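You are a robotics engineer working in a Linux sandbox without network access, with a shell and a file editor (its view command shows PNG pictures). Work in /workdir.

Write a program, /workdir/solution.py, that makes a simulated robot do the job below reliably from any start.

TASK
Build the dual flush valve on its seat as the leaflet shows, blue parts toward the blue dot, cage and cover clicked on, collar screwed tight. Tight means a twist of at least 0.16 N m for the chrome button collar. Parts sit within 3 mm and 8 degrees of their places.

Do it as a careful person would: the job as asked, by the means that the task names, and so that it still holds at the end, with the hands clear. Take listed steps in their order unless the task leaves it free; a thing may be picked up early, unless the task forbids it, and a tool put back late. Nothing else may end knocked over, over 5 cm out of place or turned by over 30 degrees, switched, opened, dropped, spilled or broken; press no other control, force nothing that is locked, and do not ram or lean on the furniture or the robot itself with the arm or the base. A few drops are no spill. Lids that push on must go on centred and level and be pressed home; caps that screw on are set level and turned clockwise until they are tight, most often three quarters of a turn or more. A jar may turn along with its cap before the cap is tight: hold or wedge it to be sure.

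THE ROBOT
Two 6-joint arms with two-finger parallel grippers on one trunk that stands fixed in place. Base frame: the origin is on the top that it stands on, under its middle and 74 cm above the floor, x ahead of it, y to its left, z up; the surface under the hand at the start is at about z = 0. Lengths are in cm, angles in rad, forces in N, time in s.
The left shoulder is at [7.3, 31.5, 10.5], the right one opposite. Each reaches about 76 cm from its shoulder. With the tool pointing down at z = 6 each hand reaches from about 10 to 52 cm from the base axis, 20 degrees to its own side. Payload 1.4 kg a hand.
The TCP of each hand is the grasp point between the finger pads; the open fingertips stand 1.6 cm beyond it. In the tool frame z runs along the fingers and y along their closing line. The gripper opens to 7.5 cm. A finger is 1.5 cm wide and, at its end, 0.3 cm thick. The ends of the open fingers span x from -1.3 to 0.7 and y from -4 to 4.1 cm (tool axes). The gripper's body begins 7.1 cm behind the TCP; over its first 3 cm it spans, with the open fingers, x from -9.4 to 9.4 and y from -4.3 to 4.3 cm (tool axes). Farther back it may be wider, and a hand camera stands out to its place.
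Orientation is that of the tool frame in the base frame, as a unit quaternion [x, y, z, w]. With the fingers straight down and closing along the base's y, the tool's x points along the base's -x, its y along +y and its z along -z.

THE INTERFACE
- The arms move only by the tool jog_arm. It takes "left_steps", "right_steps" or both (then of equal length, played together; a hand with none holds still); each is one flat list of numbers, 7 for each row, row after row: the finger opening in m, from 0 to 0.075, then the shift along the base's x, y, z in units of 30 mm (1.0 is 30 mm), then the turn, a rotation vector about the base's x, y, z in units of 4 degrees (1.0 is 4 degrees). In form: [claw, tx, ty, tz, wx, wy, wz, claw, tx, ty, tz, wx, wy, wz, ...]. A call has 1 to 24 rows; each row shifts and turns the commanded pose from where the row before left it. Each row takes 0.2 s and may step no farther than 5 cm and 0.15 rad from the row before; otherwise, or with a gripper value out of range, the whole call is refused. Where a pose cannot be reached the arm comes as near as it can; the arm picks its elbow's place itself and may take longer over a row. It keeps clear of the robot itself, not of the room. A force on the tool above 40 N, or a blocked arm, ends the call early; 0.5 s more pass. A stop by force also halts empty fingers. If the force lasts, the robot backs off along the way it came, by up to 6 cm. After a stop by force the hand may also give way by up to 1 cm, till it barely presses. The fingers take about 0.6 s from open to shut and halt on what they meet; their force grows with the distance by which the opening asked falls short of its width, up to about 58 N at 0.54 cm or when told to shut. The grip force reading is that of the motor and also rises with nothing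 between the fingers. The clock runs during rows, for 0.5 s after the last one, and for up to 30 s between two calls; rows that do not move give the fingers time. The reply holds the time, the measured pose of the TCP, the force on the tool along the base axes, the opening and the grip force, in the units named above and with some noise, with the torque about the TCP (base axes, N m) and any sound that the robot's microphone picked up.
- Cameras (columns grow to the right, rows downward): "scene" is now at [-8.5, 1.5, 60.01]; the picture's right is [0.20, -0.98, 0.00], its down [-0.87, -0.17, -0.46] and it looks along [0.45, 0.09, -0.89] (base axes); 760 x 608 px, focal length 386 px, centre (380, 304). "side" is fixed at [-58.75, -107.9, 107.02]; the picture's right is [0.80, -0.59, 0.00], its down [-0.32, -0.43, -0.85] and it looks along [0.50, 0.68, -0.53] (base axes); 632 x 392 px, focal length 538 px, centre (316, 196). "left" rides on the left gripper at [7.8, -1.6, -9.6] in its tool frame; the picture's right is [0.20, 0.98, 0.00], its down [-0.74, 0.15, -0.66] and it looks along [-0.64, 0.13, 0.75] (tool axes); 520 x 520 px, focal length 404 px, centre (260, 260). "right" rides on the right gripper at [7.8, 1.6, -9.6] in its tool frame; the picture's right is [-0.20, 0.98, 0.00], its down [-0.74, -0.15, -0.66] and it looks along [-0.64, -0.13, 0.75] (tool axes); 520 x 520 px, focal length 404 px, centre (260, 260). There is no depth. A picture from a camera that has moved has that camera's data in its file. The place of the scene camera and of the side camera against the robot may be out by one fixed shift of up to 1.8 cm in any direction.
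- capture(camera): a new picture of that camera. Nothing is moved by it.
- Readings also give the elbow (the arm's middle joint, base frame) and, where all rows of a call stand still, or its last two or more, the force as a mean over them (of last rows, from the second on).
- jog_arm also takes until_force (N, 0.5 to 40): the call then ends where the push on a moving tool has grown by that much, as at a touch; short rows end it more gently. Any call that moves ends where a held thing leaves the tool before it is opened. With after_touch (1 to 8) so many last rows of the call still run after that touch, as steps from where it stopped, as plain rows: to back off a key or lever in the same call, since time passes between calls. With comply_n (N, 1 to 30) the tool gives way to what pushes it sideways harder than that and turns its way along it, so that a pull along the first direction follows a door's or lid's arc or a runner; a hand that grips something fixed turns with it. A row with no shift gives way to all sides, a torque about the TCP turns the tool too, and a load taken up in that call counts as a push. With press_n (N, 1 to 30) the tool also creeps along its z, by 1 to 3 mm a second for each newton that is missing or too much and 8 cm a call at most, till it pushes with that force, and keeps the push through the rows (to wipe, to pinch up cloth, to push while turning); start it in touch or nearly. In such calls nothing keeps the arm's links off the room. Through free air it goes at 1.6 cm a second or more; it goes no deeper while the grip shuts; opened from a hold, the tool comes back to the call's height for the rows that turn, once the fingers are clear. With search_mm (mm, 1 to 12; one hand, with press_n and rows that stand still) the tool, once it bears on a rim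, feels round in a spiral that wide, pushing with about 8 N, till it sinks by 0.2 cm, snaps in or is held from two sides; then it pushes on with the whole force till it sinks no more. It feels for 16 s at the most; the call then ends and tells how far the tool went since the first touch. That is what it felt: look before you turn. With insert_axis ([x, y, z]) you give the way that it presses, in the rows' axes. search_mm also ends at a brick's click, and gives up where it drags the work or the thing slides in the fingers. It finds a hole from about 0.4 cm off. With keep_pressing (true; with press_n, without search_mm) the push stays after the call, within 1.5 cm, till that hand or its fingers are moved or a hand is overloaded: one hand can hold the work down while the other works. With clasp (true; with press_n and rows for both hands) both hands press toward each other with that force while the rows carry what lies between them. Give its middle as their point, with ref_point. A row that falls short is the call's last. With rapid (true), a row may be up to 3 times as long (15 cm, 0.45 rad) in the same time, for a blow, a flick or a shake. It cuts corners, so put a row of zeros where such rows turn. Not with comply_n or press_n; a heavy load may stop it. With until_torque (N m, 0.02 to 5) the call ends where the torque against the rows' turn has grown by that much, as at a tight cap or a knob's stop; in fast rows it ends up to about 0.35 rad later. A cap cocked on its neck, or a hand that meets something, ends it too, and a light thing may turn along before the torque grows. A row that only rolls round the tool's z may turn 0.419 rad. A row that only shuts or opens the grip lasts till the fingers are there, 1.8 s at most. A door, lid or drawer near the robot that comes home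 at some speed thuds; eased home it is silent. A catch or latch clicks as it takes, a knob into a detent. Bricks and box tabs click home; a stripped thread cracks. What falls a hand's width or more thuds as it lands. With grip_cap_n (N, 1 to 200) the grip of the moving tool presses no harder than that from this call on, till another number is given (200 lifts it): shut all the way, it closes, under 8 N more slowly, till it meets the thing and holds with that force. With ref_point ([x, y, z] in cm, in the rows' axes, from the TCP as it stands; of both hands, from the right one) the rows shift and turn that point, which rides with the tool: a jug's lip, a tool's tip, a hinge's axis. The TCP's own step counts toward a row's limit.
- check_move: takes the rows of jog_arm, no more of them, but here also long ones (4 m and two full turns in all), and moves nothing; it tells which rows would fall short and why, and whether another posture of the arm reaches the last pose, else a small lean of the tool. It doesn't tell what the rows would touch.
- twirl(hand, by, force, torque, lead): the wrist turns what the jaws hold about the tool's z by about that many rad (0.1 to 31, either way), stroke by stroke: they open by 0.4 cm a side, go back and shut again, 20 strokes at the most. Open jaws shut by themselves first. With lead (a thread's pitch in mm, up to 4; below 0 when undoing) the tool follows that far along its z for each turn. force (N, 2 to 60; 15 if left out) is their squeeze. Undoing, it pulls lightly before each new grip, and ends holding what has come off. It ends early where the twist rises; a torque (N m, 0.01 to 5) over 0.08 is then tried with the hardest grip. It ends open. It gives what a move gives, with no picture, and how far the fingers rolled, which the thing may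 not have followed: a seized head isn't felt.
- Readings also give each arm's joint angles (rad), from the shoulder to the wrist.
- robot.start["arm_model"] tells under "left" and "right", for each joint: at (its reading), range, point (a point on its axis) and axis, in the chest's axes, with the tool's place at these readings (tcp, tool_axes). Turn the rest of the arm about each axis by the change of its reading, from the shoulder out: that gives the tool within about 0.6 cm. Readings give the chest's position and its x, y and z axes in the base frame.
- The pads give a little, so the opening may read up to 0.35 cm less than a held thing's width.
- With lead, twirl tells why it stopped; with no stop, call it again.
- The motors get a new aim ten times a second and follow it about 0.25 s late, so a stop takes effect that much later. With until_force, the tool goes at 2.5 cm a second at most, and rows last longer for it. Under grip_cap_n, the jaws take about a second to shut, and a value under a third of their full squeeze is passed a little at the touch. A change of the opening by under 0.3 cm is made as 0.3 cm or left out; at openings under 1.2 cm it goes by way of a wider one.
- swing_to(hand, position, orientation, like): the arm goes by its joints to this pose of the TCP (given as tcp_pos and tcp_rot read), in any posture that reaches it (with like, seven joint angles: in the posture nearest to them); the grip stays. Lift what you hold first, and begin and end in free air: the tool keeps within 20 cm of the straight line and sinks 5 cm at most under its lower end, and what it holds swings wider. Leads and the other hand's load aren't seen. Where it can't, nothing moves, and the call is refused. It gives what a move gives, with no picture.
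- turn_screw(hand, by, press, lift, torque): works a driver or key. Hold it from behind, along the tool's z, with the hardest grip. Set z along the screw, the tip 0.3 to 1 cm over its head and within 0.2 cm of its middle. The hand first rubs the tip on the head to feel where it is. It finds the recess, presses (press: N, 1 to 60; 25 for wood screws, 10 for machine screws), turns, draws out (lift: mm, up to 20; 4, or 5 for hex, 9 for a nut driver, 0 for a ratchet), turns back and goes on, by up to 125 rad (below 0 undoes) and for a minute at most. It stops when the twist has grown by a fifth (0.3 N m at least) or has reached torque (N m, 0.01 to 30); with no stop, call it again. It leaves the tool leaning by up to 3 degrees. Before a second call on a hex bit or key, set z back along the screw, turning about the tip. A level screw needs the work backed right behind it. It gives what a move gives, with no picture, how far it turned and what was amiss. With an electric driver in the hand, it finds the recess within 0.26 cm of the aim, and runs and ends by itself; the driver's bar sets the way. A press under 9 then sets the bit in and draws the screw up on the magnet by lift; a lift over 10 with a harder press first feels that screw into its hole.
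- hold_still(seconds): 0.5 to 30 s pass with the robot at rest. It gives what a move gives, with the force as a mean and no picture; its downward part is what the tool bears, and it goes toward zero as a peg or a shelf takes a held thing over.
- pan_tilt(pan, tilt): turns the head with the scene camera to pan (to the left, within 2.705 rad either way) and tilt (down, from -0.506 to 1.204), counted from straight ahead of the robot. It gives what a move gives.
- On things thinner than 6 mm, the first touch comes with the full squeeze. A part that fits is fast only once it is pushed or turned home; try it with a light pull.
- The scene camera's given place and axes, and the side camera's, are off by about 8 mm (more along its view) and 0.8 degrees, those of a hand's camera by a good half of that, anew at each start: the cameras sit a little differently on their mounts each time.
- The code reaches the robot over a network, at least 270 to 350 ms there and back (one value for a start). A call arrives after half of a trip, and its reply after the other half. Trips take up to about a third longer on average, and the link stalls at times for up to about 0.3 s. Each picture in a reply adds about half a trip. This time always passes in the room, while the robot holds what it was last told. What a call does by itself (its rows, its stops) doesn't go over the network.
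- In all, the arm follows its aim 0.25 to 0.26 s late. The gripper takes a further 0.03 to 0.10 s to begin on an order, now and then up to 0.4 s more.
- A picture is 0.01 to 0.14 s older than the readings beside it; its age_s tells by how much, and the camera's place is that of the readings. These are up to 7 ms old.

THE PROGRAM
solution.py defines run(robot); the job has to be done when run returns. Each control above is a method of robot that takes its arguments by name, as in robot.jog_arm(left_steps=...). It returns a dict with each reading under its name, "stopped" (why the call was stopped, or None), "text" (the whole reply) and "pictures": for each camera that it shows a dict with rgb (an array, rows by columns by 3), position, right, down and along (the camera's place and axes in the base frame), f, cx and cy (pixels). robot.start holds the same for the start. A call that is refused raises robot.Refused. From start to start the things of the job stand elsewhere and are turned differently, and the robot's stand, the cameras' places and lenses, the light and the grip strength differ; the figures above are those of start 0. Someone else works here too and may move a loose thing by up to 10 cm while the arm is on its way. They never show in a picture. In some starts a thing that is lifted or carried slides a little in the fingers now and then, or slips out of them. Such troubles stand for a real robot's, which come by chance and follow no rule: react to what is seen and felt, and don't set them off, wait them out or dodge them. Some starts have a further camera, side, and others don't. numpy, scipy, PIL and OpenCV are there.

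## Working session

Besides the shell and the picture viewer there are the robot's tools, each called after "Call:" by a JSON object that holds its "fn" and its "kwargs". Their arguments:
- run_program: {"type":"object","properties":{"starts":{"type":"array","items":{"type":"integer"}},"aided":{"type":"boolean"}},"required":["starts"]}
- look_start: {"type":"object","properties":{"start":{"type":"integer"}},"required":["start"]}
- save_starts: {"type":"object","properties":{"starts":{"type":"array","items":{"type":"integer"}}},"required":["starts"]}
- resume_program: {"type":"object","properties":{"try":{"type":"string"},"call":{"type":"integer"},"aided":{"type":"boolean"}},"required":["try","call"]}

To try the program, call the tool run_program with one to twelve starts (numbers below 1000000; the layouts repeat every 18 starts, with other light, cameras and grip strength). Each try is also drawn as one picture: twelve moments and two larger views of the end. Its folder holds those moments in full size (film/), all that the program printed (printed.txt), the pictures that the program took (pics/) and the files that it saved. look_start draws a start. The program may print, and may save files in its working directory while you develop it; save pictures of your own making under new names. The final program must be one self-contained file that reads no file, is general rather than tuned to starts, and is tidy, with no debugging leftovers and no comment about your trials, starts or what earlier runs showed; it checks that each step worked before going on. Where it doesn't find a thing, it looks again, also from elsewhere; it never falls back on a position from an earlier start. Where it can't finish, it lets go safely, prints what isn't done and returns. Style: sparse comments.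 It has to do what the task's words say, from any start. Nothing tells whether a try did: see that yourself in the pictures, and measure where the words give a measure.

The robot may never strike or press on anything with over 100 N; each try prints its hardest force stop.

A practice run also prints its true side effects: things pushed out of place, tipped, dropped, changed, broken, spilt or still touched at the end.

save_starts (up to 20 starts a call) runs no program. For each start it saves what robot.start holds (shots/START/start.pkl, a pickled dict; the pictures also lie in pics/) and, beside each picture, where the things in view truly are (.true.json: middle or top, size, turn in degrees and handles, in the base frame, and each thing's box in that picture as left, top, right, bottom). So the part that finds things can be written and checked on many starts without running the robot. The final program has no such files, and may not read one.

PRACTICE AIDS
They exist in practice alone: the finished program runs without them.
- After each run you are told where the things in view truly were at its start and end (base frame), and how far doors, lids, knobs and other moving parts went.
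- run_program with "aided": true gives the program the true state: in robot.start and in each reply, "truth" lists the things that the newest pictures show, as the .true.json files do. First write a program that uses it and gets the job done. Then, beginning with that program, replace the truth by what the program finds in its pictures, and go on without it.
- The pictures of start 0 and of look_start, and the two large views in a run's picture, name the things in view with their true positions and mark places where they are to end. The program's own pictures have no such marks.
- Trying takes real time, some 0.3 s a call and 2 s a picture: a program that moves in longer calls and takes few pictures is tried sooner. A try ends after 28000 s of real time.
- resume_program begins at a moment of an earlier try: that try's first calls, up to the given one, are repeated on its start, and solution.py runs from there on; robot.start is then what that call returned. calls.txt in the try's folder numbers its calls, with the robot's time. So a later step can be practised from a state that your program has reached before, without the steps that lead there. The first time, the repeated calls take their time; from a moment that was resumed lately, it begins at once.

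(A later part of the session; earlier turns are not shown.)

```bash
cd /workdir; cat src/a_geom.py src/b_shape.py src/d_fit.py
```

```text
"""Builds the dual flush valve with two arms, guided by 3D models fitted to the pictures. Lengths in cm."""
import cv2
import numpy as np
from scipy.spatial import ConvexHull

cv2.setNumThreads(1)
PI = np.pi
DEG = PI / 180
UP = np.array([0.0, 0.0, 1.0])


# ---------------------------------------------------------------- geometry

def rot(w):
    return cv2.Rodrigues(np.asarray(w, float))[0]


def rotvec(R):
    v = np.array([R[2, 1] - R[1, 2], R[0, 2] - R[2, 0], R[1, 0] - R[0, 1]]) / 2
    s, c = norm(v), (R[0, 0] + R[1, 1] + R[2, 2] - 1) / 2
    if s > 1e-6:
        return v * (np.arctan2(s, c) / s)
    return v if c > 0 else cv2.Rodrigues(np.ascontiguousarray(R))[0].ravel()


def rx(a):
    c, s = np.cos(a), np.sin(a)
    return np.array([[1, 0, 0], [0, c, -s], [0, s, c]])


def ry(a):
    c, s = np.cos(a), np.sin(a)
    return np.array([[c, 0, s], [0, 1, 0], [-s, 0, c]])


def rz(a):
    c, s = np.cos(a), np.sin(a)
    return np.array([[c, -s, 0], [s, c, 0], [0, 0, 1]])


def pose(R=None, p=(0, 0, 0)):
    T = np.eye(4)
    T[:3, 3] = p
    if R is not None:
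        T[:3, :3] = R
    return T


def shift(x=0.0, y=0.0, z=0.0):
    return pose(None, (x, y, z))


def inv(T):
    return pose(T[:3, :3].T, -T[:3, :3].T @ T[:3, 3])


def move(T, P):
    return np.asarray(P, float) @ T[:3, :3].T + T[:3, 3]


def nudge(T, d):
    """T shifted by d[:3] and turned about its own origin by d[3:], in base axes."""
    return pose(rot(d[3:]) @ T[:3, :3], T[:3, 3] + d[:3])


def gap(A, B):
    """The nudge that takes A to B."""
    return np.concatenate([B[:3, 3] - A[:3, 3], rotvec(B[:3, :3] @ A[:3, :3].T)])


def norm(v):
    return float(np.sqrt(np.dot(v, v)))


def unit(v):
    v = np.asarray(v, float)
    return v / (np.linalg.norm(v, axis=-1, keepdims=True) + 1e-12)


def wrap(a, period=2 * PI):
    return (a + period / 2) % period - period / 2


def yaw_of(T):
    return np.arctan2(T[1, 0], T[0, 0])


def lean_of(T):
    return np.arccos(np.clip(T[2, 2], -1, 1))


def turn_onto(a, b):
    v = np.cross(a, b)
    return rot(unit(v) * np.arctan2(norm(v), np.dot(a, b)))


def quat_matrix(q):
    q = unit(q) * (1 if q[3] >= 0 else -1)
    return rot(unit(q[:3]) * 2 * np.arctan2(norm(q[:3]), q[3]))


# ---------------------------------------------------------------- solid models

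TABLE, WOOD, WHITE, GREY, BLACK, RED, GREEN, BLUE, CHROME, STEEL, FINGER = range(11)
# log(R/G), log(G/B) and log brightness of each material in a balanced picture
TINT = np.array([[0.35, 0.28, 0.0], [0.24, 0.52, 0.55], [0.03, 0.05, 0.8], [0.02, 0.03, 0.35], [0.0, 0.0, -0.8],
                 [1.15, 0.2, 0.0], [-0.62, 0.9, 0.1], [-0.62, -0.72, -0.1], [0.15, 0.12, 0.0], [0.0, 0.0, 0.3],
                 [0.03, 0.03, -0.8]])


class Shape:
    """A solid made of turned profiles and convex blocks; it can be hit by rays and lists its edges."""

    def __init__(self):
        self.cones, self.flats, self.blocks, self.rings, self.lines = [], [], [], [], []

    def turned(self, material, profile, at=(0.0, 0.0)):
        """profile: (radius, height) corners, with the solid on the left going along it."""
        for (r0, z0), (r1, z1) in zip(profile, profile[1:]):
            (self.flats if z0 == z1 else self.cones).append([*at, r0, z0, r1, z1, material])
        self.rings += [[*at, r, z] for r, z in dict.fromkeys(profile) if r > 0]
        return self

    def disc(self, material, at, r, z):
        return self.turned(material, [(r, z + 0.004), (0, z + 0.004)], at)

    def block(self, material, bottom, top):
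        """A convex block between two matching polygons."""
        bottom, top = np.array(bottom, float), np.array(top, float)
        planes = ConvexHull(np.vstack([bottom, top])).equations
        self.blocks.append((planes[np.unique(planes.round(5) + 0.0, axis=0, return_index=True)[1]], material))
        for ends in ((bottom, np.roll(bottom, 1, 0)), (top, np.roll(top, 1, 0)), (bottom, top)):
            self.lines += list(zip(*ends))
        return self

    def prism(self, material, outline, z0, z1):
        return self.block(material, [(*p, z0) for p in outline], [(*p, z1) for p in outline])

    def box(self, material, x0, x1, y0, y1, z0, z1):
        return self.prism(material, [(x0, y0), (x1, y0), (x1, y1), (x0, y1)], z0, z1)

    def done(self, step=0.3):
        self.step = step
        self.cones, self.flats = (np.array(a, float).reshape(-1, 7) for a in (self.cones, self.flats))
        points, tangents = [], []
        for x, y, r, z in self.rings:
            n = int(np.clip(2 * PI * round(r, 1) / step, 12, 72))
            a = (np.arange(n) + 0.5) * 2 * PI / n
            points.append(np.c_[x + r * np.cos(a), y + r * np.sin(a), np.full(n, z)])
            tangents.append(np.c_[-np.sin(a), np.cos(a), np.zeros(n)] * 2 * PI * r / n)
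        for a, b in self.lines:
            n = max(1, int(round(norm(b - a), 1) / step + 0.37))
            points.append(a + np.outer((np.arange(n) + 0.5) / n, b - a))
            tangents.append(np.tile((b - a) / n, (n, 1)))
        self.points, self.tangents = np.vstack(points), np.vstack(tangents)
        low, high = self.points.min(0), self.points.max(0)
        self.middle = (low + high) / 2
        self.radius = np.linalg.norm(self.points - self.middle, axis=1).max() + 0.2
        counts = [max(1, int(round(abs(c[5] - c[3]), 1) / step + 0.37)) for c in self.cones]
        self.wall = np.repeat(np.arange(len(counts)), counts).astype(int)
        self.wall_at = np.concatenate([(np.arange(n) + 0.5) / n for n in counts] + [[]])
        self.wall_step = 1 / np.repeat(counts, counts).astype(float)
        if self.blocks:
            most = max(len(p) for p, _ in self.blocks)
            self.planes = np.array([p[np.arange(most) % len(p)] for p, _ in self.blocks])
            self.block_material = np.array([m for _, m in self.blocks])
        return self

    def edges(self, eye):
        """Points on the creases and on the outlines seen from eye, with their spacing along the edge."""
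        x, y, r0, z0, r1, z1, _ = self.cones[self.wall].T
        ex, ey = eye[0] - x, eye[1] - y
        c = (r0 + (r1 - r0) / (z1 - z0) * (eye[2] - z0)) / (np.hypot(ex, ey) + 1e-9)
        r, z = r0 + (r1 - r0) * self.wall_at, z0 + (z1 - z0) * self.wall_at
        points, tangents = [self.points], [self.tangents]
        for side in (-1, 1):
            a = np.arctan2(ey, ex) + side * np.arccos(np.clip(c, -1, 1))
            points.append(np.c_[x + r * np.cos(a), y + r * np.sin(a), z])
            along = np.c_[(r1 - r0) * np.cos(a), (r1 - r0) * np.sin(a), z1 - z0]
            tangents.append(along * (self.wall_step * (np.abs(c) < 1))[:, None])
        return np.vstack(points), np.vstack(tangents)

    def hit(self, eye, rays):
        """Distance, material and normal where each unit ray first meets the solid."""
        rows = np.arange(len(rays))
        dist, material, normal = np.full(len(rays), np.inf), np.zeros(len(rays), int), np.zeros((len(rays), 3))
        dx, dy, dz = rays.T[:, :, None]

        def keep(t, materials, normal_at):
            k = t.argmin(1)
            m = t[rows, k] < dist
            dist[m], material[m] = t[rows, k][m], materials[k[m]]
            normal[m] = normal_at(m, k[m], eye + rays[m] * dist[m, None])

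        with np.errstate(all="ignore"):
            if len(self.cones):
                x, y, r0, z0, r1, z1, m = self.cones.T
                slope, ox, oy = (r1 - r0) / (z1 - z0), eye[0] - x, eye[1] - y
                rho = r0 + slope * (eye[2] - z0)
                a = dx * dx + dy * dy - (slope * dz) ** 2
                b = ox * dx + oy * dy - slope * rho * dz
                t = (-b - np.sign(z1 - z0) * np.sqrt(b * b - a * (ox * ox + oy * oy - rho * rho))) / a
                s = (eye[2] - z0 + t * dz) / (z1 - z0)
                keep(np.where((s >= 0) & (s <= 1) & (t > 0), t, np.inf), m,
                     lambda _, k, p: unit(np.c_[unit(p[:, :2] - self.cones[k, :2]), -slope[k]])
                     * np.sign(z1 - z0)[k, None])
            if len(self.flats):
                x, y, r0, z, r1, _, m = self.flats.T
                t = (z - eye[2]) / dz
                rr = (eye[0] - x + t * dx) ** 2 + (eye[1] - y + t * dy) ** 2
                keep(np.where(((rr - r0 * r0) * (rr - r1 * r1) <= 0) & (t > 0), t, np.inf), m,
                     lambda _, k, p: np.outer(np.sign(r0 - r1)[k], UP))
            if self.blocks:
                facing = (rays @ self.planes[..., :3].reshape(-1, 3).T).reshape(len(rays), *self.planes.shape[:2])
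                t = -(self.planes[..., :3] @ eye + self.planes[..., 3]) / facing
                entry = np.where(facing < 0, t, -np.inf)
                near, far = entry.max(2), np.where(facing >= 0, t, np.inf).min(2)
                keep(np.where((near < far) & (near > 0), near, np.inf), self.block_material,
                     lambda m, k, p: self.planes[k, entry[rows[m], k].argmax(1), :3])
        return dist, material, normal


class Body:
    """A shape at a pose in the base frame."""

    def __init__(self, shape, T):
        self.shape, self.T = shape, T


def cast(bodies, eye, rays):
    """Distance, material, normal and body index where rays first meet the bodies or else the table."""
    dist = np.where(rays[:, 2] < -1e-3, (eye[2] + 0.6) / np.maximum(-rays[:, 2], 1e-3), 1e4)
    material, normal, owner = np.zeros(len(rays), int), np.tile(UP, (len(rays), 1)), np.full(len(rays), -1)
    dist = np.maximum(dist, 1e3)
    for i, body in enumerate(bodies):
        to = move(body.T, body.shape.middle) - eye
        ahead = rays @ to
        k = np.flatnonzero((to @ to - ahead ** 2 < body.shape.radius ** 2) & (ahead > -body.shape.radius))
        for part in np.array_split(k, len(k) // 4000 + 1) if len(k) else ():
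            R = body.T[:3, :3]
            t, m, n = body.shape.hit((eye - body.T[:3, 3]) @ R, rays[part] @ R)
            closer = t < dist[part]
            j = part[closer]
            dist[j], material[j], normal[j], owner[j] = t[closer], m[closer], n[closer] @ R.T, i
    return dist, material, normal, owner


# ---------------------------------------------------------------- fitting models to pictures

def tint(rgb):
    x = np.log(np.maximum(rgb, 0) + 8.0)
    return np.stack([x[..., 0] - x[..., 1], x[..., 1] - x[..., 2], x.mean(-1)], -1)


class View:
    """A picture with its camera's pose T, which a fit may refine."""

    def __init__(self, picture, T=None):
        self.rgb = np.ascontiguousarray(picture["rgb"])
        self.f, self.centre = picture["f"], np.array([picture["cx"], picture["cy"]]) - 0.5
        u, _, v = np.linalg.svd(np.array([picture["right"], picture["down"], picture["along"]], float).T)
        self.T = pose(u @ v, picture["position"]) if T is None else T
        self.size = np.array(self.rgb.shape[1::-1])
        self.smooth = cv2.GaussianBlur(self.rgb.astype(np.float32), (0, 0), 0.6)
        self.screens = []
        c = tint(self.smooth[::6, ::6].reshape(-1, 3))
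        brown = (np.abs(c[:, :2] - TINT[TABLE, :2]) < 0.2).all(1) & (c[:, 0] > 0.75 * c[:, 1])
        self.bias = np.array([0, 0, 4.5])
        if brown.sum() > 200:
            self.bias = np.median(c[brown], 0) - TINT[TABLE]

    def project(self, P):
        c = (np.asarray(P, float) - self.T[:3, 3]) @ self.T[:3, :3]
        return self.centre + self.f * c[..., :2] / np.maximum(c[..., 2:], 0.5)

    def rays(self, px):
        d = (np.asarray(px, float) - self.centre) / self.f
        return unit(np.concatenate([d, np.ones(d.shape[:-1] + (1,))], -1)) @ self.T[:3, :3].T

    def ground(self, px, z=0.0):
        d = self.rays(px)
        return self.T[:3, 3] + d * ((z - self.T[2, 3]) / np.minimum(d[..., 2:], -1e-3))

    def inside(self, px, border=2):
        return ((px > border) & (px < self.size - 1 - border)).all(-1)

    def sample(self, px):
        px = np.asarray(px, np.float32)
        flat = px.reshape(len(px), -1, 2)
        return cv2.remap(self.smooth, flat, None, cv2.INTER_LINEAR, borderMode=cv2.BORDER_REPLICATE).reshape(
            px.shape[:-1] + (3,))

    def scenery(self, bodies):
        return list(bodies) + [Body(shape, self.T @ T) for shape, T in self.screens]


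class Edges:
    """The visible edges of one body in one view, and the picture's edges that may match them."""

    def __init__(self, view, body, bodies):
        self.view, self.body = view, body
        eye = view.T[:3, 3]
        local, along = body.shape.edges(move(inv(body.T), eye))
        P = move(body.T, local)
        px = view.project(P)
        step = (view.project(P + 0.01 * along @ body.T[:3, :3].T) - px) * 100
        length = np.linalg.norm(step, axis=1)
        k = np.flatnonzero(view.inside(px, 3) & (length > 0.25) & ((P - eye) @ view.T[:3, 2] > 2))
        scenery = view.scenery(bodies)
        depth = np.linalg.norm(P[k] - eye, axis=1)
        seen = cast(scenery, eye, unit(P[k] - eye))[0] > depth - 0.05
        k, depth = k[seen], depth[seen]
        across = unit(step[k])[:, ::-1] * [1, -1]
        reach = np.minimum(0.5, 0.03 * view.f / depth)[:, None]
        (da, ma, na, _), (db, mb, nb, _) = (cast(scenery, eye, view.rays(px[k] + s * reach * across)) for s in (-1, 1))
        apart = np.abs(da - db) > 0.5
        real = ((ma != mb) | apart | ((na * nb).sum(1) < 0.85)) & (np.minimum(da, db) > depth - 0.6)
        self.index, self.local, self.px, self.across = k[real], local[k[real]], px[k[real]], across[real]
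        self.sides = np.c_[ma, mb][real]
        self.front = (db < da)[real].astype(int)
        self.apart = apart[real]
        self.rise = (nb[:, 2] - na[:, 2])[real]
        plain = (ma == mb)[real]
        self.weight = np.minimum(length[self.index] / 4, 1.5) * np.where(plain, 0.35, 1.0)

    def strength(self, colours, spread):
        """How well colour profiles across the edges (last but one axis) look like these edges at each step."""
        d = np.diff(colours, axis=-2)
        light = d.mean(-1)
        size = np.sqrt(light ** 2 + ((d - light[..., None]) ** 2).sum(-1))
        c = tint(colours) - self.view.bias
        n = colours.shape[-2]
        at = np.arange(n - 1)
        a, b = c[:, np.maximum(at - spread + 1, 0)], c[:, np.minimum(at + spread, n - 1)]
        want_a, want_b = TINT[self.sides[:, 0]][:, None], TINT[self.sides[:, 1]][:, None]
        scale = np.array([1, 1, 0.3])
        want, got = (want_b - want_a) * scale, (b - a) * scale
        share = (want * got).sum(-1) / ((want ** 2).sum(-1) + 1e-6)
        plain = (self.sides[:, 0] == self.sides[:, 1])[:, None]
        shiny = (self.sides == CHROME).any(1)[:, None]
        shade = np.where((self.rise[:, None] * light < 0) & (np.abs(self.rise) > 0.45)[:, None], 0.35, 1.0)
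        fit = np.where(shiny, 0.8, np.where(plain, shade, np.clip(share / 0.4, 0.06, 1)))
        off = [np.linalg.norm((x - w)[..., :2], axis=-1) / (0.22 + 0.5 * np.linalg.norm(w[..., :2], axis=-1))
               for x, w in ((a, want_a), (b, want_b))]
        own = np.where(plain, np.maximum(*off), np.where(self.front[:, None] == 0, *off))
        fit = fit * np.where(shiny, 1.0, 1 / (1 + own ** 4))
        contrast = (np.abs(got[..., 2]) / 0.3 + np.linalg.norm(got[..., :2], axis=-1))
        contrast = np.minimum(contrast, size * 2 * spread / (colours[:, 1:].mean(-1) + 8) * 2)
        return size, fit * contrast ** 2 / (contrast ** 2 + 0.15 ** 2)

    def search(self, reach):
        """Keeps the best few edges within reach pixels across each model edge."""
        s = np.arange(-reach - 1.5, reach + 1.6, 0.5)
        line = self.px[:, None] + s[None, :, None] * self.across[:, None]
        side = self.across[:, None, ::-1] * [1, -1]
        colours = sum(self.view.sample(line + t * side) for t in (-1.2, 0, 1.2)) / 3
        size, score = self.strength(colours, 3)
        size = cv2.GaussianBlur(size, (3, 1), 0)
        low, mid, high = size[:, :-2], size[:, 1:-1], size[:, 2:]
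        score = np.where((mid > low) & (mid >= high), score[:, 1:-1], 0)
        where = (s[1:-2] + 0.25) + 0.25 * (low - high) / np.minimum(low - 2 * mid + high, -1e-6)
        best = np.argsort(-score * np.exp(-(where / (2 * reach)) ** 2), 1)[:, :4]
        self.score = np.take_along_axis(score, best, 1)
        self.offset = np.where(self.score > 0, np.take_along_axis(where, best, 1), 99.0)

    def misses(self):
        px = self.view.project(move(self.body.T, self.local))
        return self.offset - ((px - self.px) * self.across).sum(1)[:, None]

    def matched(self, blur):
        """Offset of each point to its likeliest edge, and the weight of that match."""
        miss = self.misses()
        w = self.score * np.exp(-0.5 * (miss / blur) ** 2)
        total = w.sum(1)
        return (w * miss).sum(1) / (total + 1e-9), self.weight * total / (total + 0.15)

    def slopes(self):
        """How the points move across their edges with a nudge of the body and of the camera."""
        view = self.view
        P = move(self.body.T, self.local)
        c = (P - view.T[:3, 3]) @ view.T[:3, :3]
        g = np.c_[self.across, -(self.across * c[:, :2]).sum(1) / c[:, 2]] * (view.f / c[:, 2:]) @ view.T[:3, :3].T
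        return np.c_[g, np.cross(P - self.body.T[:3, 3], g)], -np.c_[g, np.cross(P - view.T[:3, 3], g)]

    def support(self, blur=1.0):
        """The share of the model's edges that the picture bears out, and how much edge there is."""
        if not len(self.local):
            return 0.0, 0.0
        best = (self.score * np.exp(-0.5 * (self.misses() / blur) ** 2)).max(1)
        return float(best @ self.weight / self.weight.sum()), float(self.weight.sum())

    def best_shift(self, reach, step=1.0, most=160):
        """The shift of the whole outline in the picture, within reach pixels, that fits best."""
        k = np.argsort(-self.weight * (1 + 0.8 * np.sin(np.arange(len(self.weight)) * 2.4)))[:most]
        few = object.__new__(Edges)
        few.view = self.view
        for name in ("px", "across", "sides", "front", "rise", "weight"):
            setattr(few, name, getattr(self, name)[k])
        g = np.arange(-reach, reach + 0.1, step)
        shifts = np.stack(np.meshgrid(g, g), -1).reshape(-1, 2)
        shifts = shifts[np.linalg.norm(shifts, axis=1) <= reach]
        side = few.across[:, ::-1] * [1, -1]
        lanes = np.arange(-reach, reach + 2.9, 3.0)
        s = np.arange(-reach - 3, reach + 3.1, 1.0)
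        maps = []
        for lane in lanes:
            line = (few.px + lane * side)[:, None] + s[None, :, None] * few.across[:, None]
            maps.append(few.strength(self.view.sample(line), 2)[1])
        maps = np.stack(maps, 1).astype(np.float32)
        maps = cv2.GaussianBlur(maps.reshape(-1, len(s) - 1), (0, 0), sigmaX=max(1.0, reach / 14), sigmaY=0.01)
        maps = maps.reshape(len(k), len(lanes), -1)
        i = np.rint((side @ shifts.T + reach) / 3).astype(int)
        j = np.rint(few.across @ shifts.T + reach + 2.5).astype(int)
        total = few.weight @ maps[np.arange(len(k))[:, None], i, j] / few.weight.sum()
        best = np.argmax(total * (1 - 0.15 * (shifts ** 2).sum(1) / reach ** 2))
        return shifts[best], float(total[best])


class Tie:
    """A belief that thing.T @ handle lies at expected in the frame of base (or the base frame), within spread."""

    def __init__(self, thing, spread, base=None, handle=None, expected=None):
        self.thing, self.base, self.spread = thing, base, np.asarray(spread, float)
        self.handle = np.eye(4) if handle is None else handle
        self.expected = self.now() if expected is None else expected

    def now(self):
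        T = self.thing.T @ self.handle
        return T if self.base is None else inv(self.base.T) @ T

    def linear(self):
        """The scaled error along the expected frame's axes, and its slopes for both ends."""
        want = self.expected if self.base is None else self.base.T @ self.expected
        got = self.thing.T @ self.handle
        axes = np.kron(np.eye(2), want[:3, :3].T) / self.spread[:, None]
        slopes = {}
        for end, sign in ((self.thing, 1), (self.base, -1)):
            if end is not None:
                J = np.eye(6)
                J[:3, 3:] = np.cross(np.eye(3), got[:3, 3] - end.T[:3, 3]).T
                slopes[id(end)] = sign * axes @ J
        return axes @ gap(want, got), slopes


def spread(length, angle):
    return np.r_[np.broadcast_to(length, 3), np.broadcast_to(angle, 3) * DEG]


def fit(pairs, bodies, free, ties, reaches=(8, 4, 2.5), noise=1.0):
    """Moves the free views and bodies till the edges of each (view, body) pair match the pictures."""
    slot = {id(thing): slice(6 * i, 6 * i + 6) for i, thing in enumerate(free)}
    for reach in reaches:
        found = [Edges(view, body, bodies) for view, body in pairs]
        used = [e for e in found if len(e.local) > 3]
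        for e in used:
            e.search(reach)
        for blur in np.maximum(reach * np.array([0.6, 0.45, 0.33, 0.25, 0.25]), 0.7):
            H, g = np.eye(6 * len(free)) * 1e-4, np.zeros(6 * len(free))
            terms = []
            for e in used:
                miss, w = e.matched(blur)
                w = np.sqrt(w) / (noise * max(1.0, blur))
                terms.append((-miss * w, {id(end): J * w[:, None] for end, J in zip((e.body, e.view), e.slopes())}))
            for error, slopes in terms + [tie.linear() for tie in ties]:
                ends = [(slot[key], J) for key, J in slopes.items() if key in slot]
                for a, Ja in ends:
                    g[a] += Ja.T @ error
                    for b, Jb in ends:
                        H[a, b] += Ja.T @ Jb
            step = -np.linalg.solve(H, g)
            for thing in free:
                thing.T = nudge(thing.T, step[slot[id(thing)]])
    return found, np.linalg.inv(H)
```

```bash
cd /workdir; cat dev/base0.py dev/bot0.py dev/lib.py dev/models.py dev/mont.py
```

```text
import numpy as np, time, pickle
from scipy.spatial.transform import Rotation as Ro
np.set_printoptions(precision=2,suppress=True,linewidth=160)
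R0=np.diag([-1.,1,-1])
def Rx(a): c,s=np.cos(a),np.sin(a); return np.array([[1,0,0],[0,c,-s],[0,s,c]])
def Ry(a): c,s=np.cos(a),np.sin(a); return np.array([[c,0,s],[0,1,0],[-s,0,c]])
def Rz(a): c,s=np.cos(a),np.sin(a); return np.array([[c,-s,0],[s,c,0],[0,0,1]])
def pose(R=None,p=(0,0,0)):
    T=np.eye(4); T[:3,3]=p
    if R is not None: T[:3,:3]=R
    return T
SIDE={'left':-1,'right':1}
LO=np.array([-2.58,-1.536,0.035,-1.536,0.035,-2.06]); HI=np.array([3.02,2.06,3.054,1.536,3.107,2.06])
def fk(h,q):
    s=SIDE[h]; A=Rz(s*q[0])
    p=np.array([6,-30*s,10.5])+A@[2,0,0]
    p=p+A@Ry(q[1])@[0,0,26.4]
    p=p+A@Ry(q[1]+q[2]-np.pi/2)@[24.5,0,6.0]
    B=A@Ry(q[1]+q[2]+q[3]-np.pi)
    p=p+B@[0,0,-7.4]
    R=B@Rx(-s*(q[4]-np.pi/2))@Rz(-s*q[5])@R0
    return pose(R,p+R@[4.4,0,16.63])
def ik(h,T):
    s=SIDE[h]; R=T[:3,:3]
    w=T[:3,3]-R@[4.4,0,16.63]-[6,-30*s,10.5]
    psi=np.arctan2(w[1],w[0])
    M=Rz(-psi)@R@R0
    a5=np.arcsin(np.clip(-M[1,2],-1,1)); phi=np.arctan2(M[0,2],M[2,2]); a6=np.arctan2(M[1,0],M[1,1])
    r=np.hypot(w[0],w[1])-2+7.4*np.sin(phi); z=w[2]+7.4*np.cos(phi)
    l1,l2=26.4,np.hypot(24.5,6.0); d=np.hypot(r,z)
    c=(d*d-l1*l1-l2*l2)/(2*l1*l2)
    if abs(c)>1: return None
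    e=np.arccos(c)
    q2=np.arctan2(r,z)-np.arctan2(l2*np.sin(e),l1+l2*np.cos(e))
    q3=e+np.arctan2(6,24.5)
    return np.array([s*psi,q2,q3,phi+np.pi-q2-q3,np.pi/2-s*a5,-s*a6])
def margin(h,T):
    q=ik(h,T)
    return -1 if q is None else min((q-LO).min(),(HI-q).min())
def tcp(r,h): return pose(Ro.from_quat(r[h+'_tcp_rot']).as_matrix(),r[h+'_tcp_pos'])
def joints(r,h): return np.delete(np.array(r[h+'_joint angles']),2)
CAM={h:pose(np.array([[-0.203*s,0.979,0],[-0.739,-0.153*s,-0.656],[-0.642,-0.133*s,0.755]]).T,[7.82,1.55*s,-9.68]) for h,s in SIDE.items()}
def rows_between(A,B,claw,step=3.0,turn=0.1,n=None):
    d=B[:3,3]-A[:3,3]; w=Ro.from_matrix(B[:3,:3]@A[:3,:3].T).as_rotvec()
    n=n or max(1,int(np.ceil(max(np.linalg.norm(d)/step,np.linalg.norm(w)/turn))))
    return [[claw/100,*(d/n/3),*(np.degrees(w)/n/4)]]*n
def flat(rows): return [float(x) for r in rows for x in r]
LOG=[]
class Bot:
    def __init__(s,robot):
        s.r=robot; s.last=robot.start; s.cmd={h:tcp(s.last,h) for h in SIDE}; s.claw={h:7.5 for h in SIDE}; s.shots=[]
    def call(s,name,**k):
        r=getattr(s.r,name)(**k)
        LOG.append((name,k,{a:b for a,b in r.items() if a not in('pictures',)},{h:s.cmd[h].copy() for h in SIDE}))
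        if 'left_tcp_pos' in r: s.last=r
        return r
    def snap(s,c,tag=None):
        r=s.call('capture',camera=c); p=r['pictures'][c]
        s.shots.append(dict(cam=c,pic=p,tag=tag,state={a:b for a,b in s.last.items() if a not in('pictures','arm_model','text')},cmd={h:s.cmd[h].copy() for h in SIDE},truth=r.get('truth')))
    def path(s,h,T):
        qa,qb=ik(h,s.cmd[h]),ik(h,T)
        n=max(1,int(np.ceil(max(np.abs(qb-qa).max()/0.09,np.linalg.norm(T[:3,3]-s.cmd[h][:3,3])/3))))
        rows=[];A=s.cmd[h]
        for i in range(1,n+1):
            B=fk(h,qa+(qb-qa)*i/n); rows+=rows_between(A,B,s.claw[h],4.5,0.14); A=B
        return rows
    def go(s,h,T,**k):
        rows=s.path(h,T); s.cmd[h]=T
        for i in range(0,len(rows),24):
            r=s.call('jog_arm',**{h+'_steps':flat(rows[i:i+24])},**k)
            if r['stopped'] or 'out of reach' in r['text']:
                print('SHORT',r['stopped'],[l for l in r['text'].split('\n') if 'reach' in l]); s.cmd[h]=tcp(r,h); return False
        return True
    def save(s):
        pickle.dump(LOG,open('log.pkl','wb')); pickle.dump(s.shots,open('shots.pkl','wb'))
def look(h,P,az,tilt,d,row=130,col=260,side=0):
    R=Rz(np.radians(az))@Ry(-np.radians(tilt))@Rx(np.radians(side))@R0
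    C=R@CAM[h][:3,:3]; v=np.array([(col-260)/403.7,(row-260)/403.7,1]); v/=np.linalg.norm(v)
    c=np.array(P)-C@v*d
    return pose(R,c-R@CAM[h][:3,3])
def camok(h,T):
    c=(T@CAM[h])[:3,3]
    return np.hypot(c[0]-6,c[1]+30*SIDE[h])>11 and np.hypot(c[0],c[1])>12 and c[2]>4
import pickle,glob,json,time,sys,os
os.environ['OPENBLAS_NUM_THREADS']='1'
for f in ['a_geom','b_shape','d_fit']: exec(open(f'/workdir/src/{f}.py').read())
exec(open('/workdir/dev/models.py').read())
from mont import mont
np.set_printoptions(precision=2,suppress=True,linewidth=170)
def draw(view,found,scale=2,box=None,col=None):
    pts=np.vstack([e.view.project(move(e.body.T,e.local)) for e in found if e.view is view]+[np.zeros((0,2))])
    if box is None:
        lo=np.maximum(pts.min(0)-15,0).astype(int); hi=np.minimum(pts.max(0)+15,view.size).astype(int)
    else: lo,hi=np.array(box[:2]),np.array(box[2:])
    im=cv2.resize(view.rgb[lo[1]:hi[1],lo[0]:hi[0],::-1],None,fx=scale,fy=scale,interpolation=cv2.INTER_CUBIC)
    for e in found:
        if e.view is not view or not len(e.local): continue
        px=e.view.project(move(e.body.T,e.local))
        ok=(e.score*np.exp(-0.5*(e.misses()/1.0)**2)).max(1)>0.25 if hasattr(e,'score') else np.ones(len(px),bool)
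        for p,o in zip(px,ok):
            q=((p-lo+0.5)*scale-0.5)*16; cv2.circle(im,(int(q[0]),int(q[1])),20,(255,0,255) if o else (0,255,255),-1,cv2.LINE_AA,4)
    return im
def aim(v,b,bodies,reach=45,step=1.5):
    e=Edges(v,b,bodies)
    if len(e.local)<10: return 0
    d,sc=e.best_shift(reach,step)
    c=move(b.T,b.shape.middle); v.T=pose(turn_onto(v.rays(v.project(c)+d),unit(c-v.T[:3,3]))@v.T[:3,:3],v.T[:3,3])
    return sc
def ba(make,p,items,fixed=(),reaches=(8,6,4,3,2.5,2),extra=(),sp=0.3):
    """items: (view, body, ties, other bodies); views are free"""
    keys=[k for k in p if k not in fixed]; p0=dict(p); n=len(keys)
    for reach in reaches:
        sh=make(p); sh2=[make({**p,k:p[k]+1e-5}) for k in keys]
        data=[]
        for v,b,ties,others in items:
            b.shape=sh; e=Edges(v,b,[b]+others)
            if len(e.local)<10: continue
            e.search(reach); eye=move(inv(b.T),v.T[:3,3]); base=sh.edges(eye)[0]
            D=[]
            for s2 in sh2:
                q=s2.edges(eye)[0]
                D.append((q[e.index]-base[e.index])/1e-5 if q.shape==base.shape else np.zeros_like(e.local))
            data.append((e,np.stack(D,-1),ties))
        for blur in np.maximum(reach*np.array([0.6,0.45,0.33,0.25,0.25]),0.6):
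            S=np.eye(n)/sp**2; gs=np.array([(p[k]-p0[k])/sp**2 for k in keys]); back=[]
            for e,D,ties in data:
                miss,w=e.matched(blur); w=np.sqrt(w)/max(1,blur); Jb,Jv=e.slopes()
                Jp=np.einsum('ni,nik->nk',Jb[:,:3]@e.body.T[:3,:3],D)*w[:,None]; Jv=Jv*w[:,None]; r=-miss*w
                A=Jv.T@Jv; ga=Jv.T@r
                for t in ties:
                    er,sl=t.linear(); J=sl[id(e.view)]; A+=J.T@J; ga+=J.T@er
                B=Jv.T@Jp; Ai=np.linalg.inv(A)
                S+=Jp.T@Jp-B.T@Ai@B; gs+=Jp.T@r-B.T@Ai@ga; back.append((Ai,B,ga))
            dp=-np.linalg.solve(S,gs)
            for k,x in zip(keys,dp): p[k]+=x
            for (e,D,_),(Ai,B,ga) in zip(data,back):
                e.view.T=nudge(e.view.T,-Ai@(ga+B@dp)); e.local=e.local+D@dp
    sd=np.sqrt(np.diag(np.linalg.inv(S)))
    print(' '.join(f"{k}={p[k]:.3f}" + (f"(±{s:.2f})" if s>0.015 else '') for k,s in zip(keys,sd)))
    print('support',np.array([e.support()[0] for e,_,_ in data]))
    return [e for e,_,_ in data]
P0=dict(
 seat=dict(bx=7.7,by=5.2,bh=1.2,R=3.7,h=2.4,ro=2.9,ri=2.5,rh=2.85,ch=0.12,black=1.1,ex=6.0,ey=1.3,gx0=4.4,gx1=5.9,gy0=0.88,gy1=1.28,gh=2.95,dx=6.9,dr=0.7,sx=6.9,sy=4.4,sr=0.36),
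)
def seat(p):
    s=Shape().box(WOOD,-p['bx'],p['bx'],-p['by'],p['by'],0,p['bh'])
    s.turned(WHITE,[(p['R'],p['bh']),(p['R'],p['h']),(0,p['h'])])
    c=p['ch']
    s.turned(WHITE,[(p['ro'],p['h']),(p['ro'],p['rh']-c),(p['ro']-c,p['rh']),(p['ri']+c,p['rh']),(p['ri'],p['rh']-c),(p['ri'],p['h'])])
    s.disc(BLACK,(0,0),p['black'],p['h'])
    for a in (-1,1):
        s.box(WHITE,a*3,a*p['ex'],-p['ey'],p['ey'],p['bh'],p['h']-0.002)
        s.disc(BLUE if a>0 else GREEN,(a*p['dx'],0),p['dr'],p['bh'])
        for b in (-1,1):
            s.box(WHITE,a*p['gx0'],a*p['gx1'],b*p['gy0'],b*p['gy1'],p['h'],p['gh'])
            s.disc(STEEL,(a*p['sx'],b*p['sy']),p['sr'],p['bh'])
    return s.done(0.4)
P0.update(
 washer=dict(R=2.4,r=1.1,h=1.0),
 tube=dict(sr=1.0,f0=0.6,f1=1.1,F=2.1,c=0.12,R=1.15,r=0.85,h=7.8,c2=0.12),
 blue=dict(R=1.8,h=4.2,c=0.2,r=0.35,c2=0.15), green=dict(R=1.5,h=2.6,c=0.2,r=0.35,c2=0.15),
 cover=dict(B=2.8,b1=0.9,cb=0.1,N=2.45,n=2.15,h=2.4,cn=0.12,fl=0.8,bx=1.05,bR=0.65,br=0.35,bc=0.12,bh=2.4,ay=0.6,a0=0.0,a1=0.8,ex=5.0,eR=0.8,er=0.35),
 collar=dict(K=2.85,k=1.5,R=2.8,h=3.4,c=0.2,r=2.15,c2=0.12,s=1.4,r2=2.5),
 button=dict(R=2.05,x0=0.05,h=2.2,dx=1.0,dr=0.55),
 cage=dict(Ro=3.5,Ri=3.0,h=0.8,ex=6.0,ey=0.8,eh=0.8,B=2.7,b=2.45,z0=3.6,z1=9.4,rx=5.0,rr=0.3,rt=10.4,sr=0.65,sb=3.0,sg=3.0,w=0.5,t0=3.0,t1=3.45,u0=2.4,u1=2.85,st=3.9),
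 stand=dict(x=4.0,y=1.9,h=0.6,px=2.1,R=0.75,r=0.4,t=2.0,sx=3.3,sy=1.2,sr=0.33,rr=0.3,rt=4.4),
 nest=dict(x=2.6,h=0.6,R=1.65,r=1.15,t=1.3,sx=1.9,sr=0.33),
)
P0['seat']=dict(bx=8.2,by=5.2,bh=1.2,R=3.9,h=2.4,ro=2.95,ri=2.45,rh=2.8,ch=0.15,black=1.17,ex=6.2,ey=1.28,gx0=4.4,gx1=6.0,gy0=0.85,gy1=1.28,gh=2.95,dx=7.2,dr=0.68,sx=7.5,sy=4.5,sr=0.33)
def washer(p): return Shape().turned(RED,[(p['r'],0),(p['R'],0),(p['R'],p['h']),(p['r'],p['h']),(p['r'],0)]).done()
def tube(p): return Shape().turned(GREY,[(p['r'],0),(p['sr'],0),(p['sr'],p['f0']),(p['F'],p['f0']),(p['F'],p['f1']-p['c']),(p['F']-p['c'],p['f1']),(p['R'],p['f1']),(p['R'],p['h']-p['c2']),(p['R']-p['c2'],p['h']),(p['r'],p['h']),(p['r'],0)]).done()
def flo(m):
    def f(p):
        R,h,c,r,d=p['R'],p['h'],p['c'],p['r'],p['c2']
        return Shape().turned(m,[(r+d,0),(R-c,0),(R,c),(R,h-c),(R-c,h),(r+d,h),(r,h-d),(r,d),(r+d,0)]).done(0.25)
    return f
blue,green=flo(BLUE),flo(GREEN)
def cover(p):
    s=Shape().turned(GREY,[(0,0),(p['B'],0),(p['B'],p['b1']-p['cb']),(p['B']-p['cb'],p['b1']),(p['N'],p['b1']),(p['N'],p['h']-p['cn']),(p['N']-p['cn'],p['h']),(p['n'],p['h']),(p['n'],p['fl']),(0,p['fl'])])
    for a in (-1,1):
        s.turned(GREY,[(p['bR'],p['fl']),(p['bR'],p['bh']),(p['br']+p['bc'],p['bh']),(p['br'],p['bh']-p['bc']),(p['br'],p['fl'])],(a*p['bx'],0))
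        s.box(GREY,a*2.6,a*(p['ex']-0.45),-p['ay'],p['ay'],p['a0'],p['a1']-0.002)
        s.turned(GREY,[(p['er'],p['a0']),(p['eR'],p['a0']),(p['eR'],p['a1']),(p['er'],p['a1']),(p['er'],p['a0'])],(a*p['ex'],0))
    return s.done(0.25)
def collar(p): return Shape().turned(CHROME,[(p['r2'],0),(p['K'],0),(p['K'],p['k']),(p['R'],p['k']),(p['R'],p['h']-p['c']),(p['R']-p['c'],p['h']),(p['r']+p['c2'],p['h']),(p['r'],p['h']-p['c2']),(p['r'],p['s']),(p['r2'],p['s']),(p['r2'],0)]).done()
def button(p,m=GREEN):
    a=np.linspace(-1,1,13)*np.arccos(p['x0']/p['R'])
    return Shape().prism(WHITE,np.c_[np.cos(a),np.sin(a)]*p['R'],0,p['h']).disc(m,(p['dx'],0),p['dr'],p['h']).done(0.25)
def cage(p):
    s=Shape().turned(WHITE,[(p['Ri'],0),(p['Ro'],0),(p['Ro'],p['h']),(p['Ri'],p['h']),(p['Ri'],0)])
    s.turned(WHITE,[(p['b'],p['z0']),(p['B'],p['z0']),(p['B'],p['z1']),(p['b'],p['z1']),(p['b'],p['z0'])])
    for a in (-1,1):
        s.box(WHITE,a*3.3,a*p['ex'],-p['ey'],p['ey'],0.002,p['eh']-0.002)
        z=p['sb'] if a>0 else p['sg']
        s.turned(BLUE if a>0 else GREEN,[(p['sr'],p['eh']),(p['sr'],z),(p['rr'],z),(p['rr'],p['rt']-0.1),(p['rr']-0.1,p['rt']),(0,p['rt'])],(a*p['rx'],0))
    for k in range(4):
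        R=rz(PI/4+k*PI/2); w=p['w']
        q=lambda r0,r1,z:np.array([(r0,-w,z),(r1,-w,z),(r1,w,z),(r0,w,z)])@R.T
        s.block(WHITE,q(p['t0'],p['t1'],p['h']-0.1),q(p['u0'],p['u1'],p['st']))
    return s.done(0.35)
def stand(p):
    s=Shape().box(WOOD,-p['x'],p['x'],-p['y'],p['y'],0,p['h'])
    for a in (-1,1):
        s.turned(WOOD,[(p['R'],p['h']),(p['R'],p['t']),(p['r'],p['t']),(p['r'],p['h'])],(a*p['px'],0))
        s.turned(BLUE if a>0 else GREEN,[(p['rr'],p['h']),(p['rr'],p['rt']-0.08),(p['rr']-0.08,p['rt']),(0,p['rt'])],(a*p['px'],0))
        for b in (-1,1): s.disc(STEEL,(a*p['sx'],b*p['sy']),p['sr'],p['h'])
    return s.done(0.25)
def nest(p):
    s=Shape().box(WOOD,-p['x'],p['x'],-p['x'],p['x'],0,p['h']).turned(WOOD,[(p['R'],p['h']),(p['R'],p['t']),(p['r'],p['t']),(p['r'],p['h'])])
    for a in (-1,1):
        for b in (-1,1): s.disc(STEEL,(a*p['sx'],b*p['sx']),p['sr'],p['h'])
    return s.done(0.25)

P0['washer'].update(h=0.9); P0['tube'].update(R=1.1,r=0.8,f0=0.6,f1=1.0,c=0.1,c2=0.1)
P0['cover'].update(b1=0.9,cb=0.1,N=2.4,n=2.12,cn=0.15,fl=0.75,bx=1.0,br=0.33,bc=0.12,bh=2.4)
P0['collar'].update(K=2.85,R=2.8,r=2.13,c=0.15,c2=0.12)
P0['cage'].update(h=0.9,eh=0.9,B=2.8,b=2.55,z0=3.4,z1=8.8,sr=0.7,t0=3.05,t1=3.47,u0=2.48,u1=2.9,st=3.7)
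P0['blue'].update(r=0.34);P0['green'].update(r=0.34)
import sys,cv2,numpy as np,glob,os
def mont(fs,out,cols=3,scale=1.0,crop=None):
    ims=[]
    for f in fs:
        im=cv2.imread(f) if isinstance(f,str) else f
        if crop: im=im[crop[1]:crop[3],crop[0]:crop[2]]
        im=cv2.resize(im,None,fx=scale,fy=scale,interpolation=cv2.INTER_CUBIC if scale>1 else cv2.INTER_AREA)
        if isinstance(f,str): cv2.putText(im,os.path.basename(f)[:-4],(4,16),0,0.55,(0,255,255),1)
        ims.append(im)
    H=max(i.shape[0] for i in ims); W=max(i.shape[1] for i in ims)
    R=(len(ims)+cols-1)//cols
    M=np.zeros((R*H,cols*W,3),np.uint8)
    for k,im in enumerate(ims): M[k//cols*H:k//cols*H+im.shape[0],k%cols*W:k%cols*W+im.shape[1]]=im
    cv2.imwrite(out,M)
if __name__=='__main__':
    out,cols,scale=sys.argv[1],int(sys.argv[2]),float(sys.argv[3]); fs=sys.argv[4:]; crop=None
    if fs[0].count(',')==3: crop=[int(x) for x in fs[0].split(',')]; fs=fs[1:]
    mont(fs,out,cols,scale,crop)
```

```bash
cd /workdir; cat dev/ex4.py dev/t6.py dev/t7.py dev/show.py; ls runs/006_start5 runs/006_start5/pics; ls v | head -50
```

```text
def run(robot):
    b=Bot(robot)
    try:
        def claw(h,w):
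            b.claw[h]=w; b.call('jog_arm',**{h+'_steps':flat([[w/100,0,0,0,0,0,0]]*6)}); print(h,w,b.last[h+'_gripper_width'],b.last[h+'_finger_force'],b.last[h+'_tcp_pos'])
        for h in SIDE:
            T=look(h,[26,-22*SIDE[h],0],0,10,24); b.go(h,T)
            for w in [7.5,6,5,4,3,2,1,0.5,0,7.5]: claw(h,w); b.snap(h,'own')
        P=np.array([27,-6,10.5])
        for az0,tl,w in [(45,10,7.5),(45,10,2),(-30,10,7.5),(0,10,4),(90,0,7.5),(135,0,7.5),(135,0,2)]:
            T=pose(Rz(np.radians(az0))@Ry(-np.radians(tl))@R0,P); print(az0,margin('right',T))
            if margin('right',T)<0.02: continue
            b.go('right',T); claw('right',w)
            for az,tilt,d in [(-90,40,30),(-60,45,28),(-110,25,30)]:
                T=look('left',P+[0,0,2],az,tilt,d,row=170); print('  ',T[:3,3],margin('left',T))
                if margin('left',T)>0.02 and b.go('left',T): b.snap('left','other')
    finally: b.save()
from lib import *
import base0 as B
from scipy.optimize import least_squares
D=pickle.load(open('cal1.pkl','rb'))
def chain(h,q,extra=None):
    s=B.SIDE[h]; A=rz(s*q[0]); o=[np.array([6,-30*s,10.5])]; ax=[s*UP]
    p=o[0]+A@[2,0,0]; o.append(p); ax.append(A[:,1])
    p=p+A@ry(q[1])@[0,0,26.4]; o.append(p); ax.append(A[:,1])
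    p=p+A@ry(q[1]+q[2]-PI/2)@[24.5,0,6.0]; o.append(p); ax.append(A[:,1])
    Bm=A@ry(q[1]+q[2]+q[3]-PI); p=p+Bm@[0,0,-7.4]; o.append(p); ax.append(-s*Bm[:,0])
    C=Bm@rx(-s*(q[4]-PI/2)); o.append(p); ax.append(-s*C[:,2])
    R=C@rz(-s*q[5])@B.R0
    return pose(R,p+R@[4.4,0,16.63]),np.array(o),np.array(ax)
def grav(h,q):
    T,o,ax=chain(h,q)
    ms=[(1.2,(o[1]+o[2])/2,2),(1.0,(o[2]+o[3])/2,3),(0.45,(o[3]+o[4])/2,4),(0.4,o[4]+T[:3,2]*3,5),(0.7,o[4]+T[:3,2]*8+T[:3,0]*1,6)]
    return np.array([sum(np.cross((c-o[j])/100,[0,0,-9.81*m])@ax[j] for m,c,l in ms if l>j) for j in range(6)])
for run in ['004_start5','004_start23']:
  for h in ['left','right']:
    d=[(m,T) for m,T,sup in D if m[0]==run and m[1]==h and sup[0]>0.58 and m[2]=='cal']
    Q=np.array([B.ik(h,B.tcp(m[3],h)) for m,T in d]); QC=np.array([B.ik(h,m[4][h]) for m,T in d])
    G=np.array([grav(h,q) for q in Q]); Tm=[T for m,T in d]
    E=np.array([gap(m[5]@inv(B.CAM[h]),T@inv(B.CAM[h])) for m,T in d]); E[:,3:]/=DEG
    print(run,h,len(d),'raw mean',E.mean(0),'sd',E.std(0))
    sg=np.sign(QC-Q-(QC-Q).mean(0))
    for name,use in (('offset',(1,0,0,0)),('+flex',(1,1,0,0)),('+flex+playdir',(1,1,1,0)),('+flex+playgrav',(1,1,0,1)),('all',(1,1,1,1))):
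        def res(x,raw=False):
            r=[]
            for q,g,s,T in zip(Q,G,sg,Tm):
                qq=q+x[0:6]*use[0]+x[6:12]*g*use[1]+x[12:18]*s*use[2]+x[18:24]*np.tanh(g/0.03)*use[3]
                C=chain(h,qq)[0]@B.CAM[h]@pose(rot(x[27:30]),x[24:27])
                W=pose(rz(x[32]),[x[30],x[31],0])@pose(None,[29.3,5,0])@pose(None,(T[:3,3]-[29.3,5,0])*(1+x[33]))@pose(T[:3,:3])
                r.append(gap(C@inv(B.CAM[h]),W@inv(B.CAM[h])))
            r=np.array(r)
            if raw: return r
            return np.r_[(r/[.1,.1,.1,.004,.004,.004]).ravel(),x[:24]/0.05,x[24:27]/0.4,x[27:30]/0.01,x[30:32]/1,x[32]/0.002,x[33]/0.02]
        x=least_squares(res,np.zeros(34),loss='soft_l1').x; r=res(x,True); r[:,3:]/=DEG
        print('  ',name,'res',r.std(0))
        if name in('+flex','all'):
            print('      off',x[:6]*1000,'flex',x[6:12]*1000,'\n      dir',x[12:18]*1000,'pg',x[18:24]*1000,'\n      cam',x[24:27],x[27:30]/DEG,'seat',x[30:33],'scale %.4f'%x[33])
d=[(m,T) for m,T,sup in D if m[2]=='step']
for m,T in d[::2]:
    h='left'; q=B.ik(h,B.tcp(m[3],h)); qt=B.ik(h,T@inv(B.CAM[h]))
    print(np.round((q-B.ik(h,d[0][0][4][h]))*1000),np.round((qt-q)*1000,1))
from lib import *
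import base0 as B
OFF={'left':np.array([0,-7,-11,9,18,6])/1e3,'right':np.array([-7.5,-1,-25,20,-17,-56])/1e3}
NAMES={'washer':['red valve washer'],'tube':['grey lift tube'],'blue':['blue float'],'green':['green float'],'cover':['grey valve cover'],'collar':['chrome button collar'],'button':['green dotted button'],'cage':['valve cage']}
FIX={'washer':['R'],'tube':['F','sr','c','c2','h'],'blue':['R','c','c2'],'green':['R','c','c2'],'cover':['B','cb','cn','bc'],'collar':['K','s','r2','c','c2'],'button':['h'],'cage':['ex']}
SS=[s for r in ['005_start10','005_start13'] for s in pickle.load(open(f'../runs/{r}/shots.pkl','rb'))]
ims=[]
for n in sys.argv[1:]:
    p=dict(P0[n]); make=globals()[n]; sh=make(p); items=[]
    for s in SS:
        if s['tag'] not in NAMES[n]: continue
        t=[t for t in s['truth'] if t['name']==s['tag']]
        if not t: continue
        t=t[0]; h=s['cam']; R=rz(t['yaw']*DEG); c=np.array([0,0,t['size'][2]/2])
        if n=='cage': R=R@rz(PI)@rx(-95*DEG)
        if n=='button': c[0]=1.05
        T=pose(R,t['centre']-R@c)
        v=View(s['pic'],B.fk(h,B.ik(h,B.tcp(s['state'],h))+OFF[h])@B.CAM[h]); b=Body(sh,T)
        ties=[Tie(v,spread(0.7,0.8))]
        T0=v.T.copy(); aim(v,b,[b],70 if n=='cage' else 40,1.5); c=move(T,sh.middle)
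        d=np.linalg.norm(c-T0[:3,3]); off=(v.T[:3,:3].T@(c-v.T[:3,3])); v.T=pose(T0[:3,:3],c-T0[:3,:3]@off)
        found,C=fit([(v,b)],[b],[v],ties,(12,8,4))
        if found[0].support(2)[0]>0.4: items.append((v,b,ties,[]))
    print(n); F=ba(make,p,items,FIX[n],reaches=(4,3,3,2.5,2,2,2),sp=0.2)
    print('  cam dev',np.array([gap(i[2][0].expected,i[0].T) for i in items]).std(0)*[1,1,1,57,57,57])
    for e in F[len(F)//4::max(1,len(F)//3)][:2]:
        px=e.view.project(move(e.body.T,e.local)); ims.append(draw(e.view,[e],min(4,400/(np.ptp(px,axis=0).max()+30))))
mont(ims,'../v/a.png',4)
import sys,pickle,cv2,numpy as np
from mont import mont
def crops(run,tag,maxn=6,size=200,scale=2):
    S=pickle.load(open(f'/workdir/runs/{run}/shots.pkl','rb')); out=[]
    for i,s in enumerate(S):
        if s['tag']!=tag: continue
        p=s['pic']; t=[t for t in s['truth'] if t['name']==tag]
        if not t: continue
        d=np.array(t[0]['centre'])-p['position']; u=260+p['f']*(d@p['right'])/(d@p['along']); v=260+p['f']*(d@p['down'])/(d@p['along'])
        x=int(np.clip(u-size/2,0,520-size)); y=int(np.clip(v-size/2-10,0,520-size))
        im=cv2.resize(p['rgb'][y:y+size,x:x+size][::-1,::-1,::-1],None,fx=scale,fy=scale,interpolation=cv2.INTER_CUBIC); cv2.putText(im,str(i),(4,16),0,0.55,(0,255,255),1); out.append(im)
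    return out
runs/006_start5:
calls.txt
film
film.png
log.pkl
pics
printed.txt
shots.pkl
solution.py

runs/006_start5/pics:
000_left.json
000_left.png
000_right.json
000_right.png
000_scene.json
000_scene.png
000_side.json
000_side.png
003_left.json
003_left.png
006_left.json
006_left.png
008_left.json
008_left.png
011_left.json
011_left.png
013_left.json
013_left.png
016_left.json
016_left.png
018_left.json
018_left.png
021_left.json
021_left.png
023_left.json
023_left.png
026_left.json
026_left.png
030_right.json
030_right.png
032_right.json
032_right.png
035_right.json
035_right.png
037_right.json
037_right.png
040_right.json
040_right.png
042_right.json
042_right.png
045_right.json
045_right.png
047_right.json
047_right.png
050_right.json
050_right.png
052_right.json
052_right.png
058_left.json
058_left.png
060_left.json
060_left.png
065_left.json
065_left.png
068_left.json
068_left.png
073_left.json
073_left.png
076_left.json
076_left.png
081_left.json
081_left.png
083_left.json
083_left.png
090_left.json
090_left.png
096_left.json
096_left.png
102_left.json
102_left.png
a.png
b.png
h.png
leaf.png
m0.png
m1.png
m2.png
```

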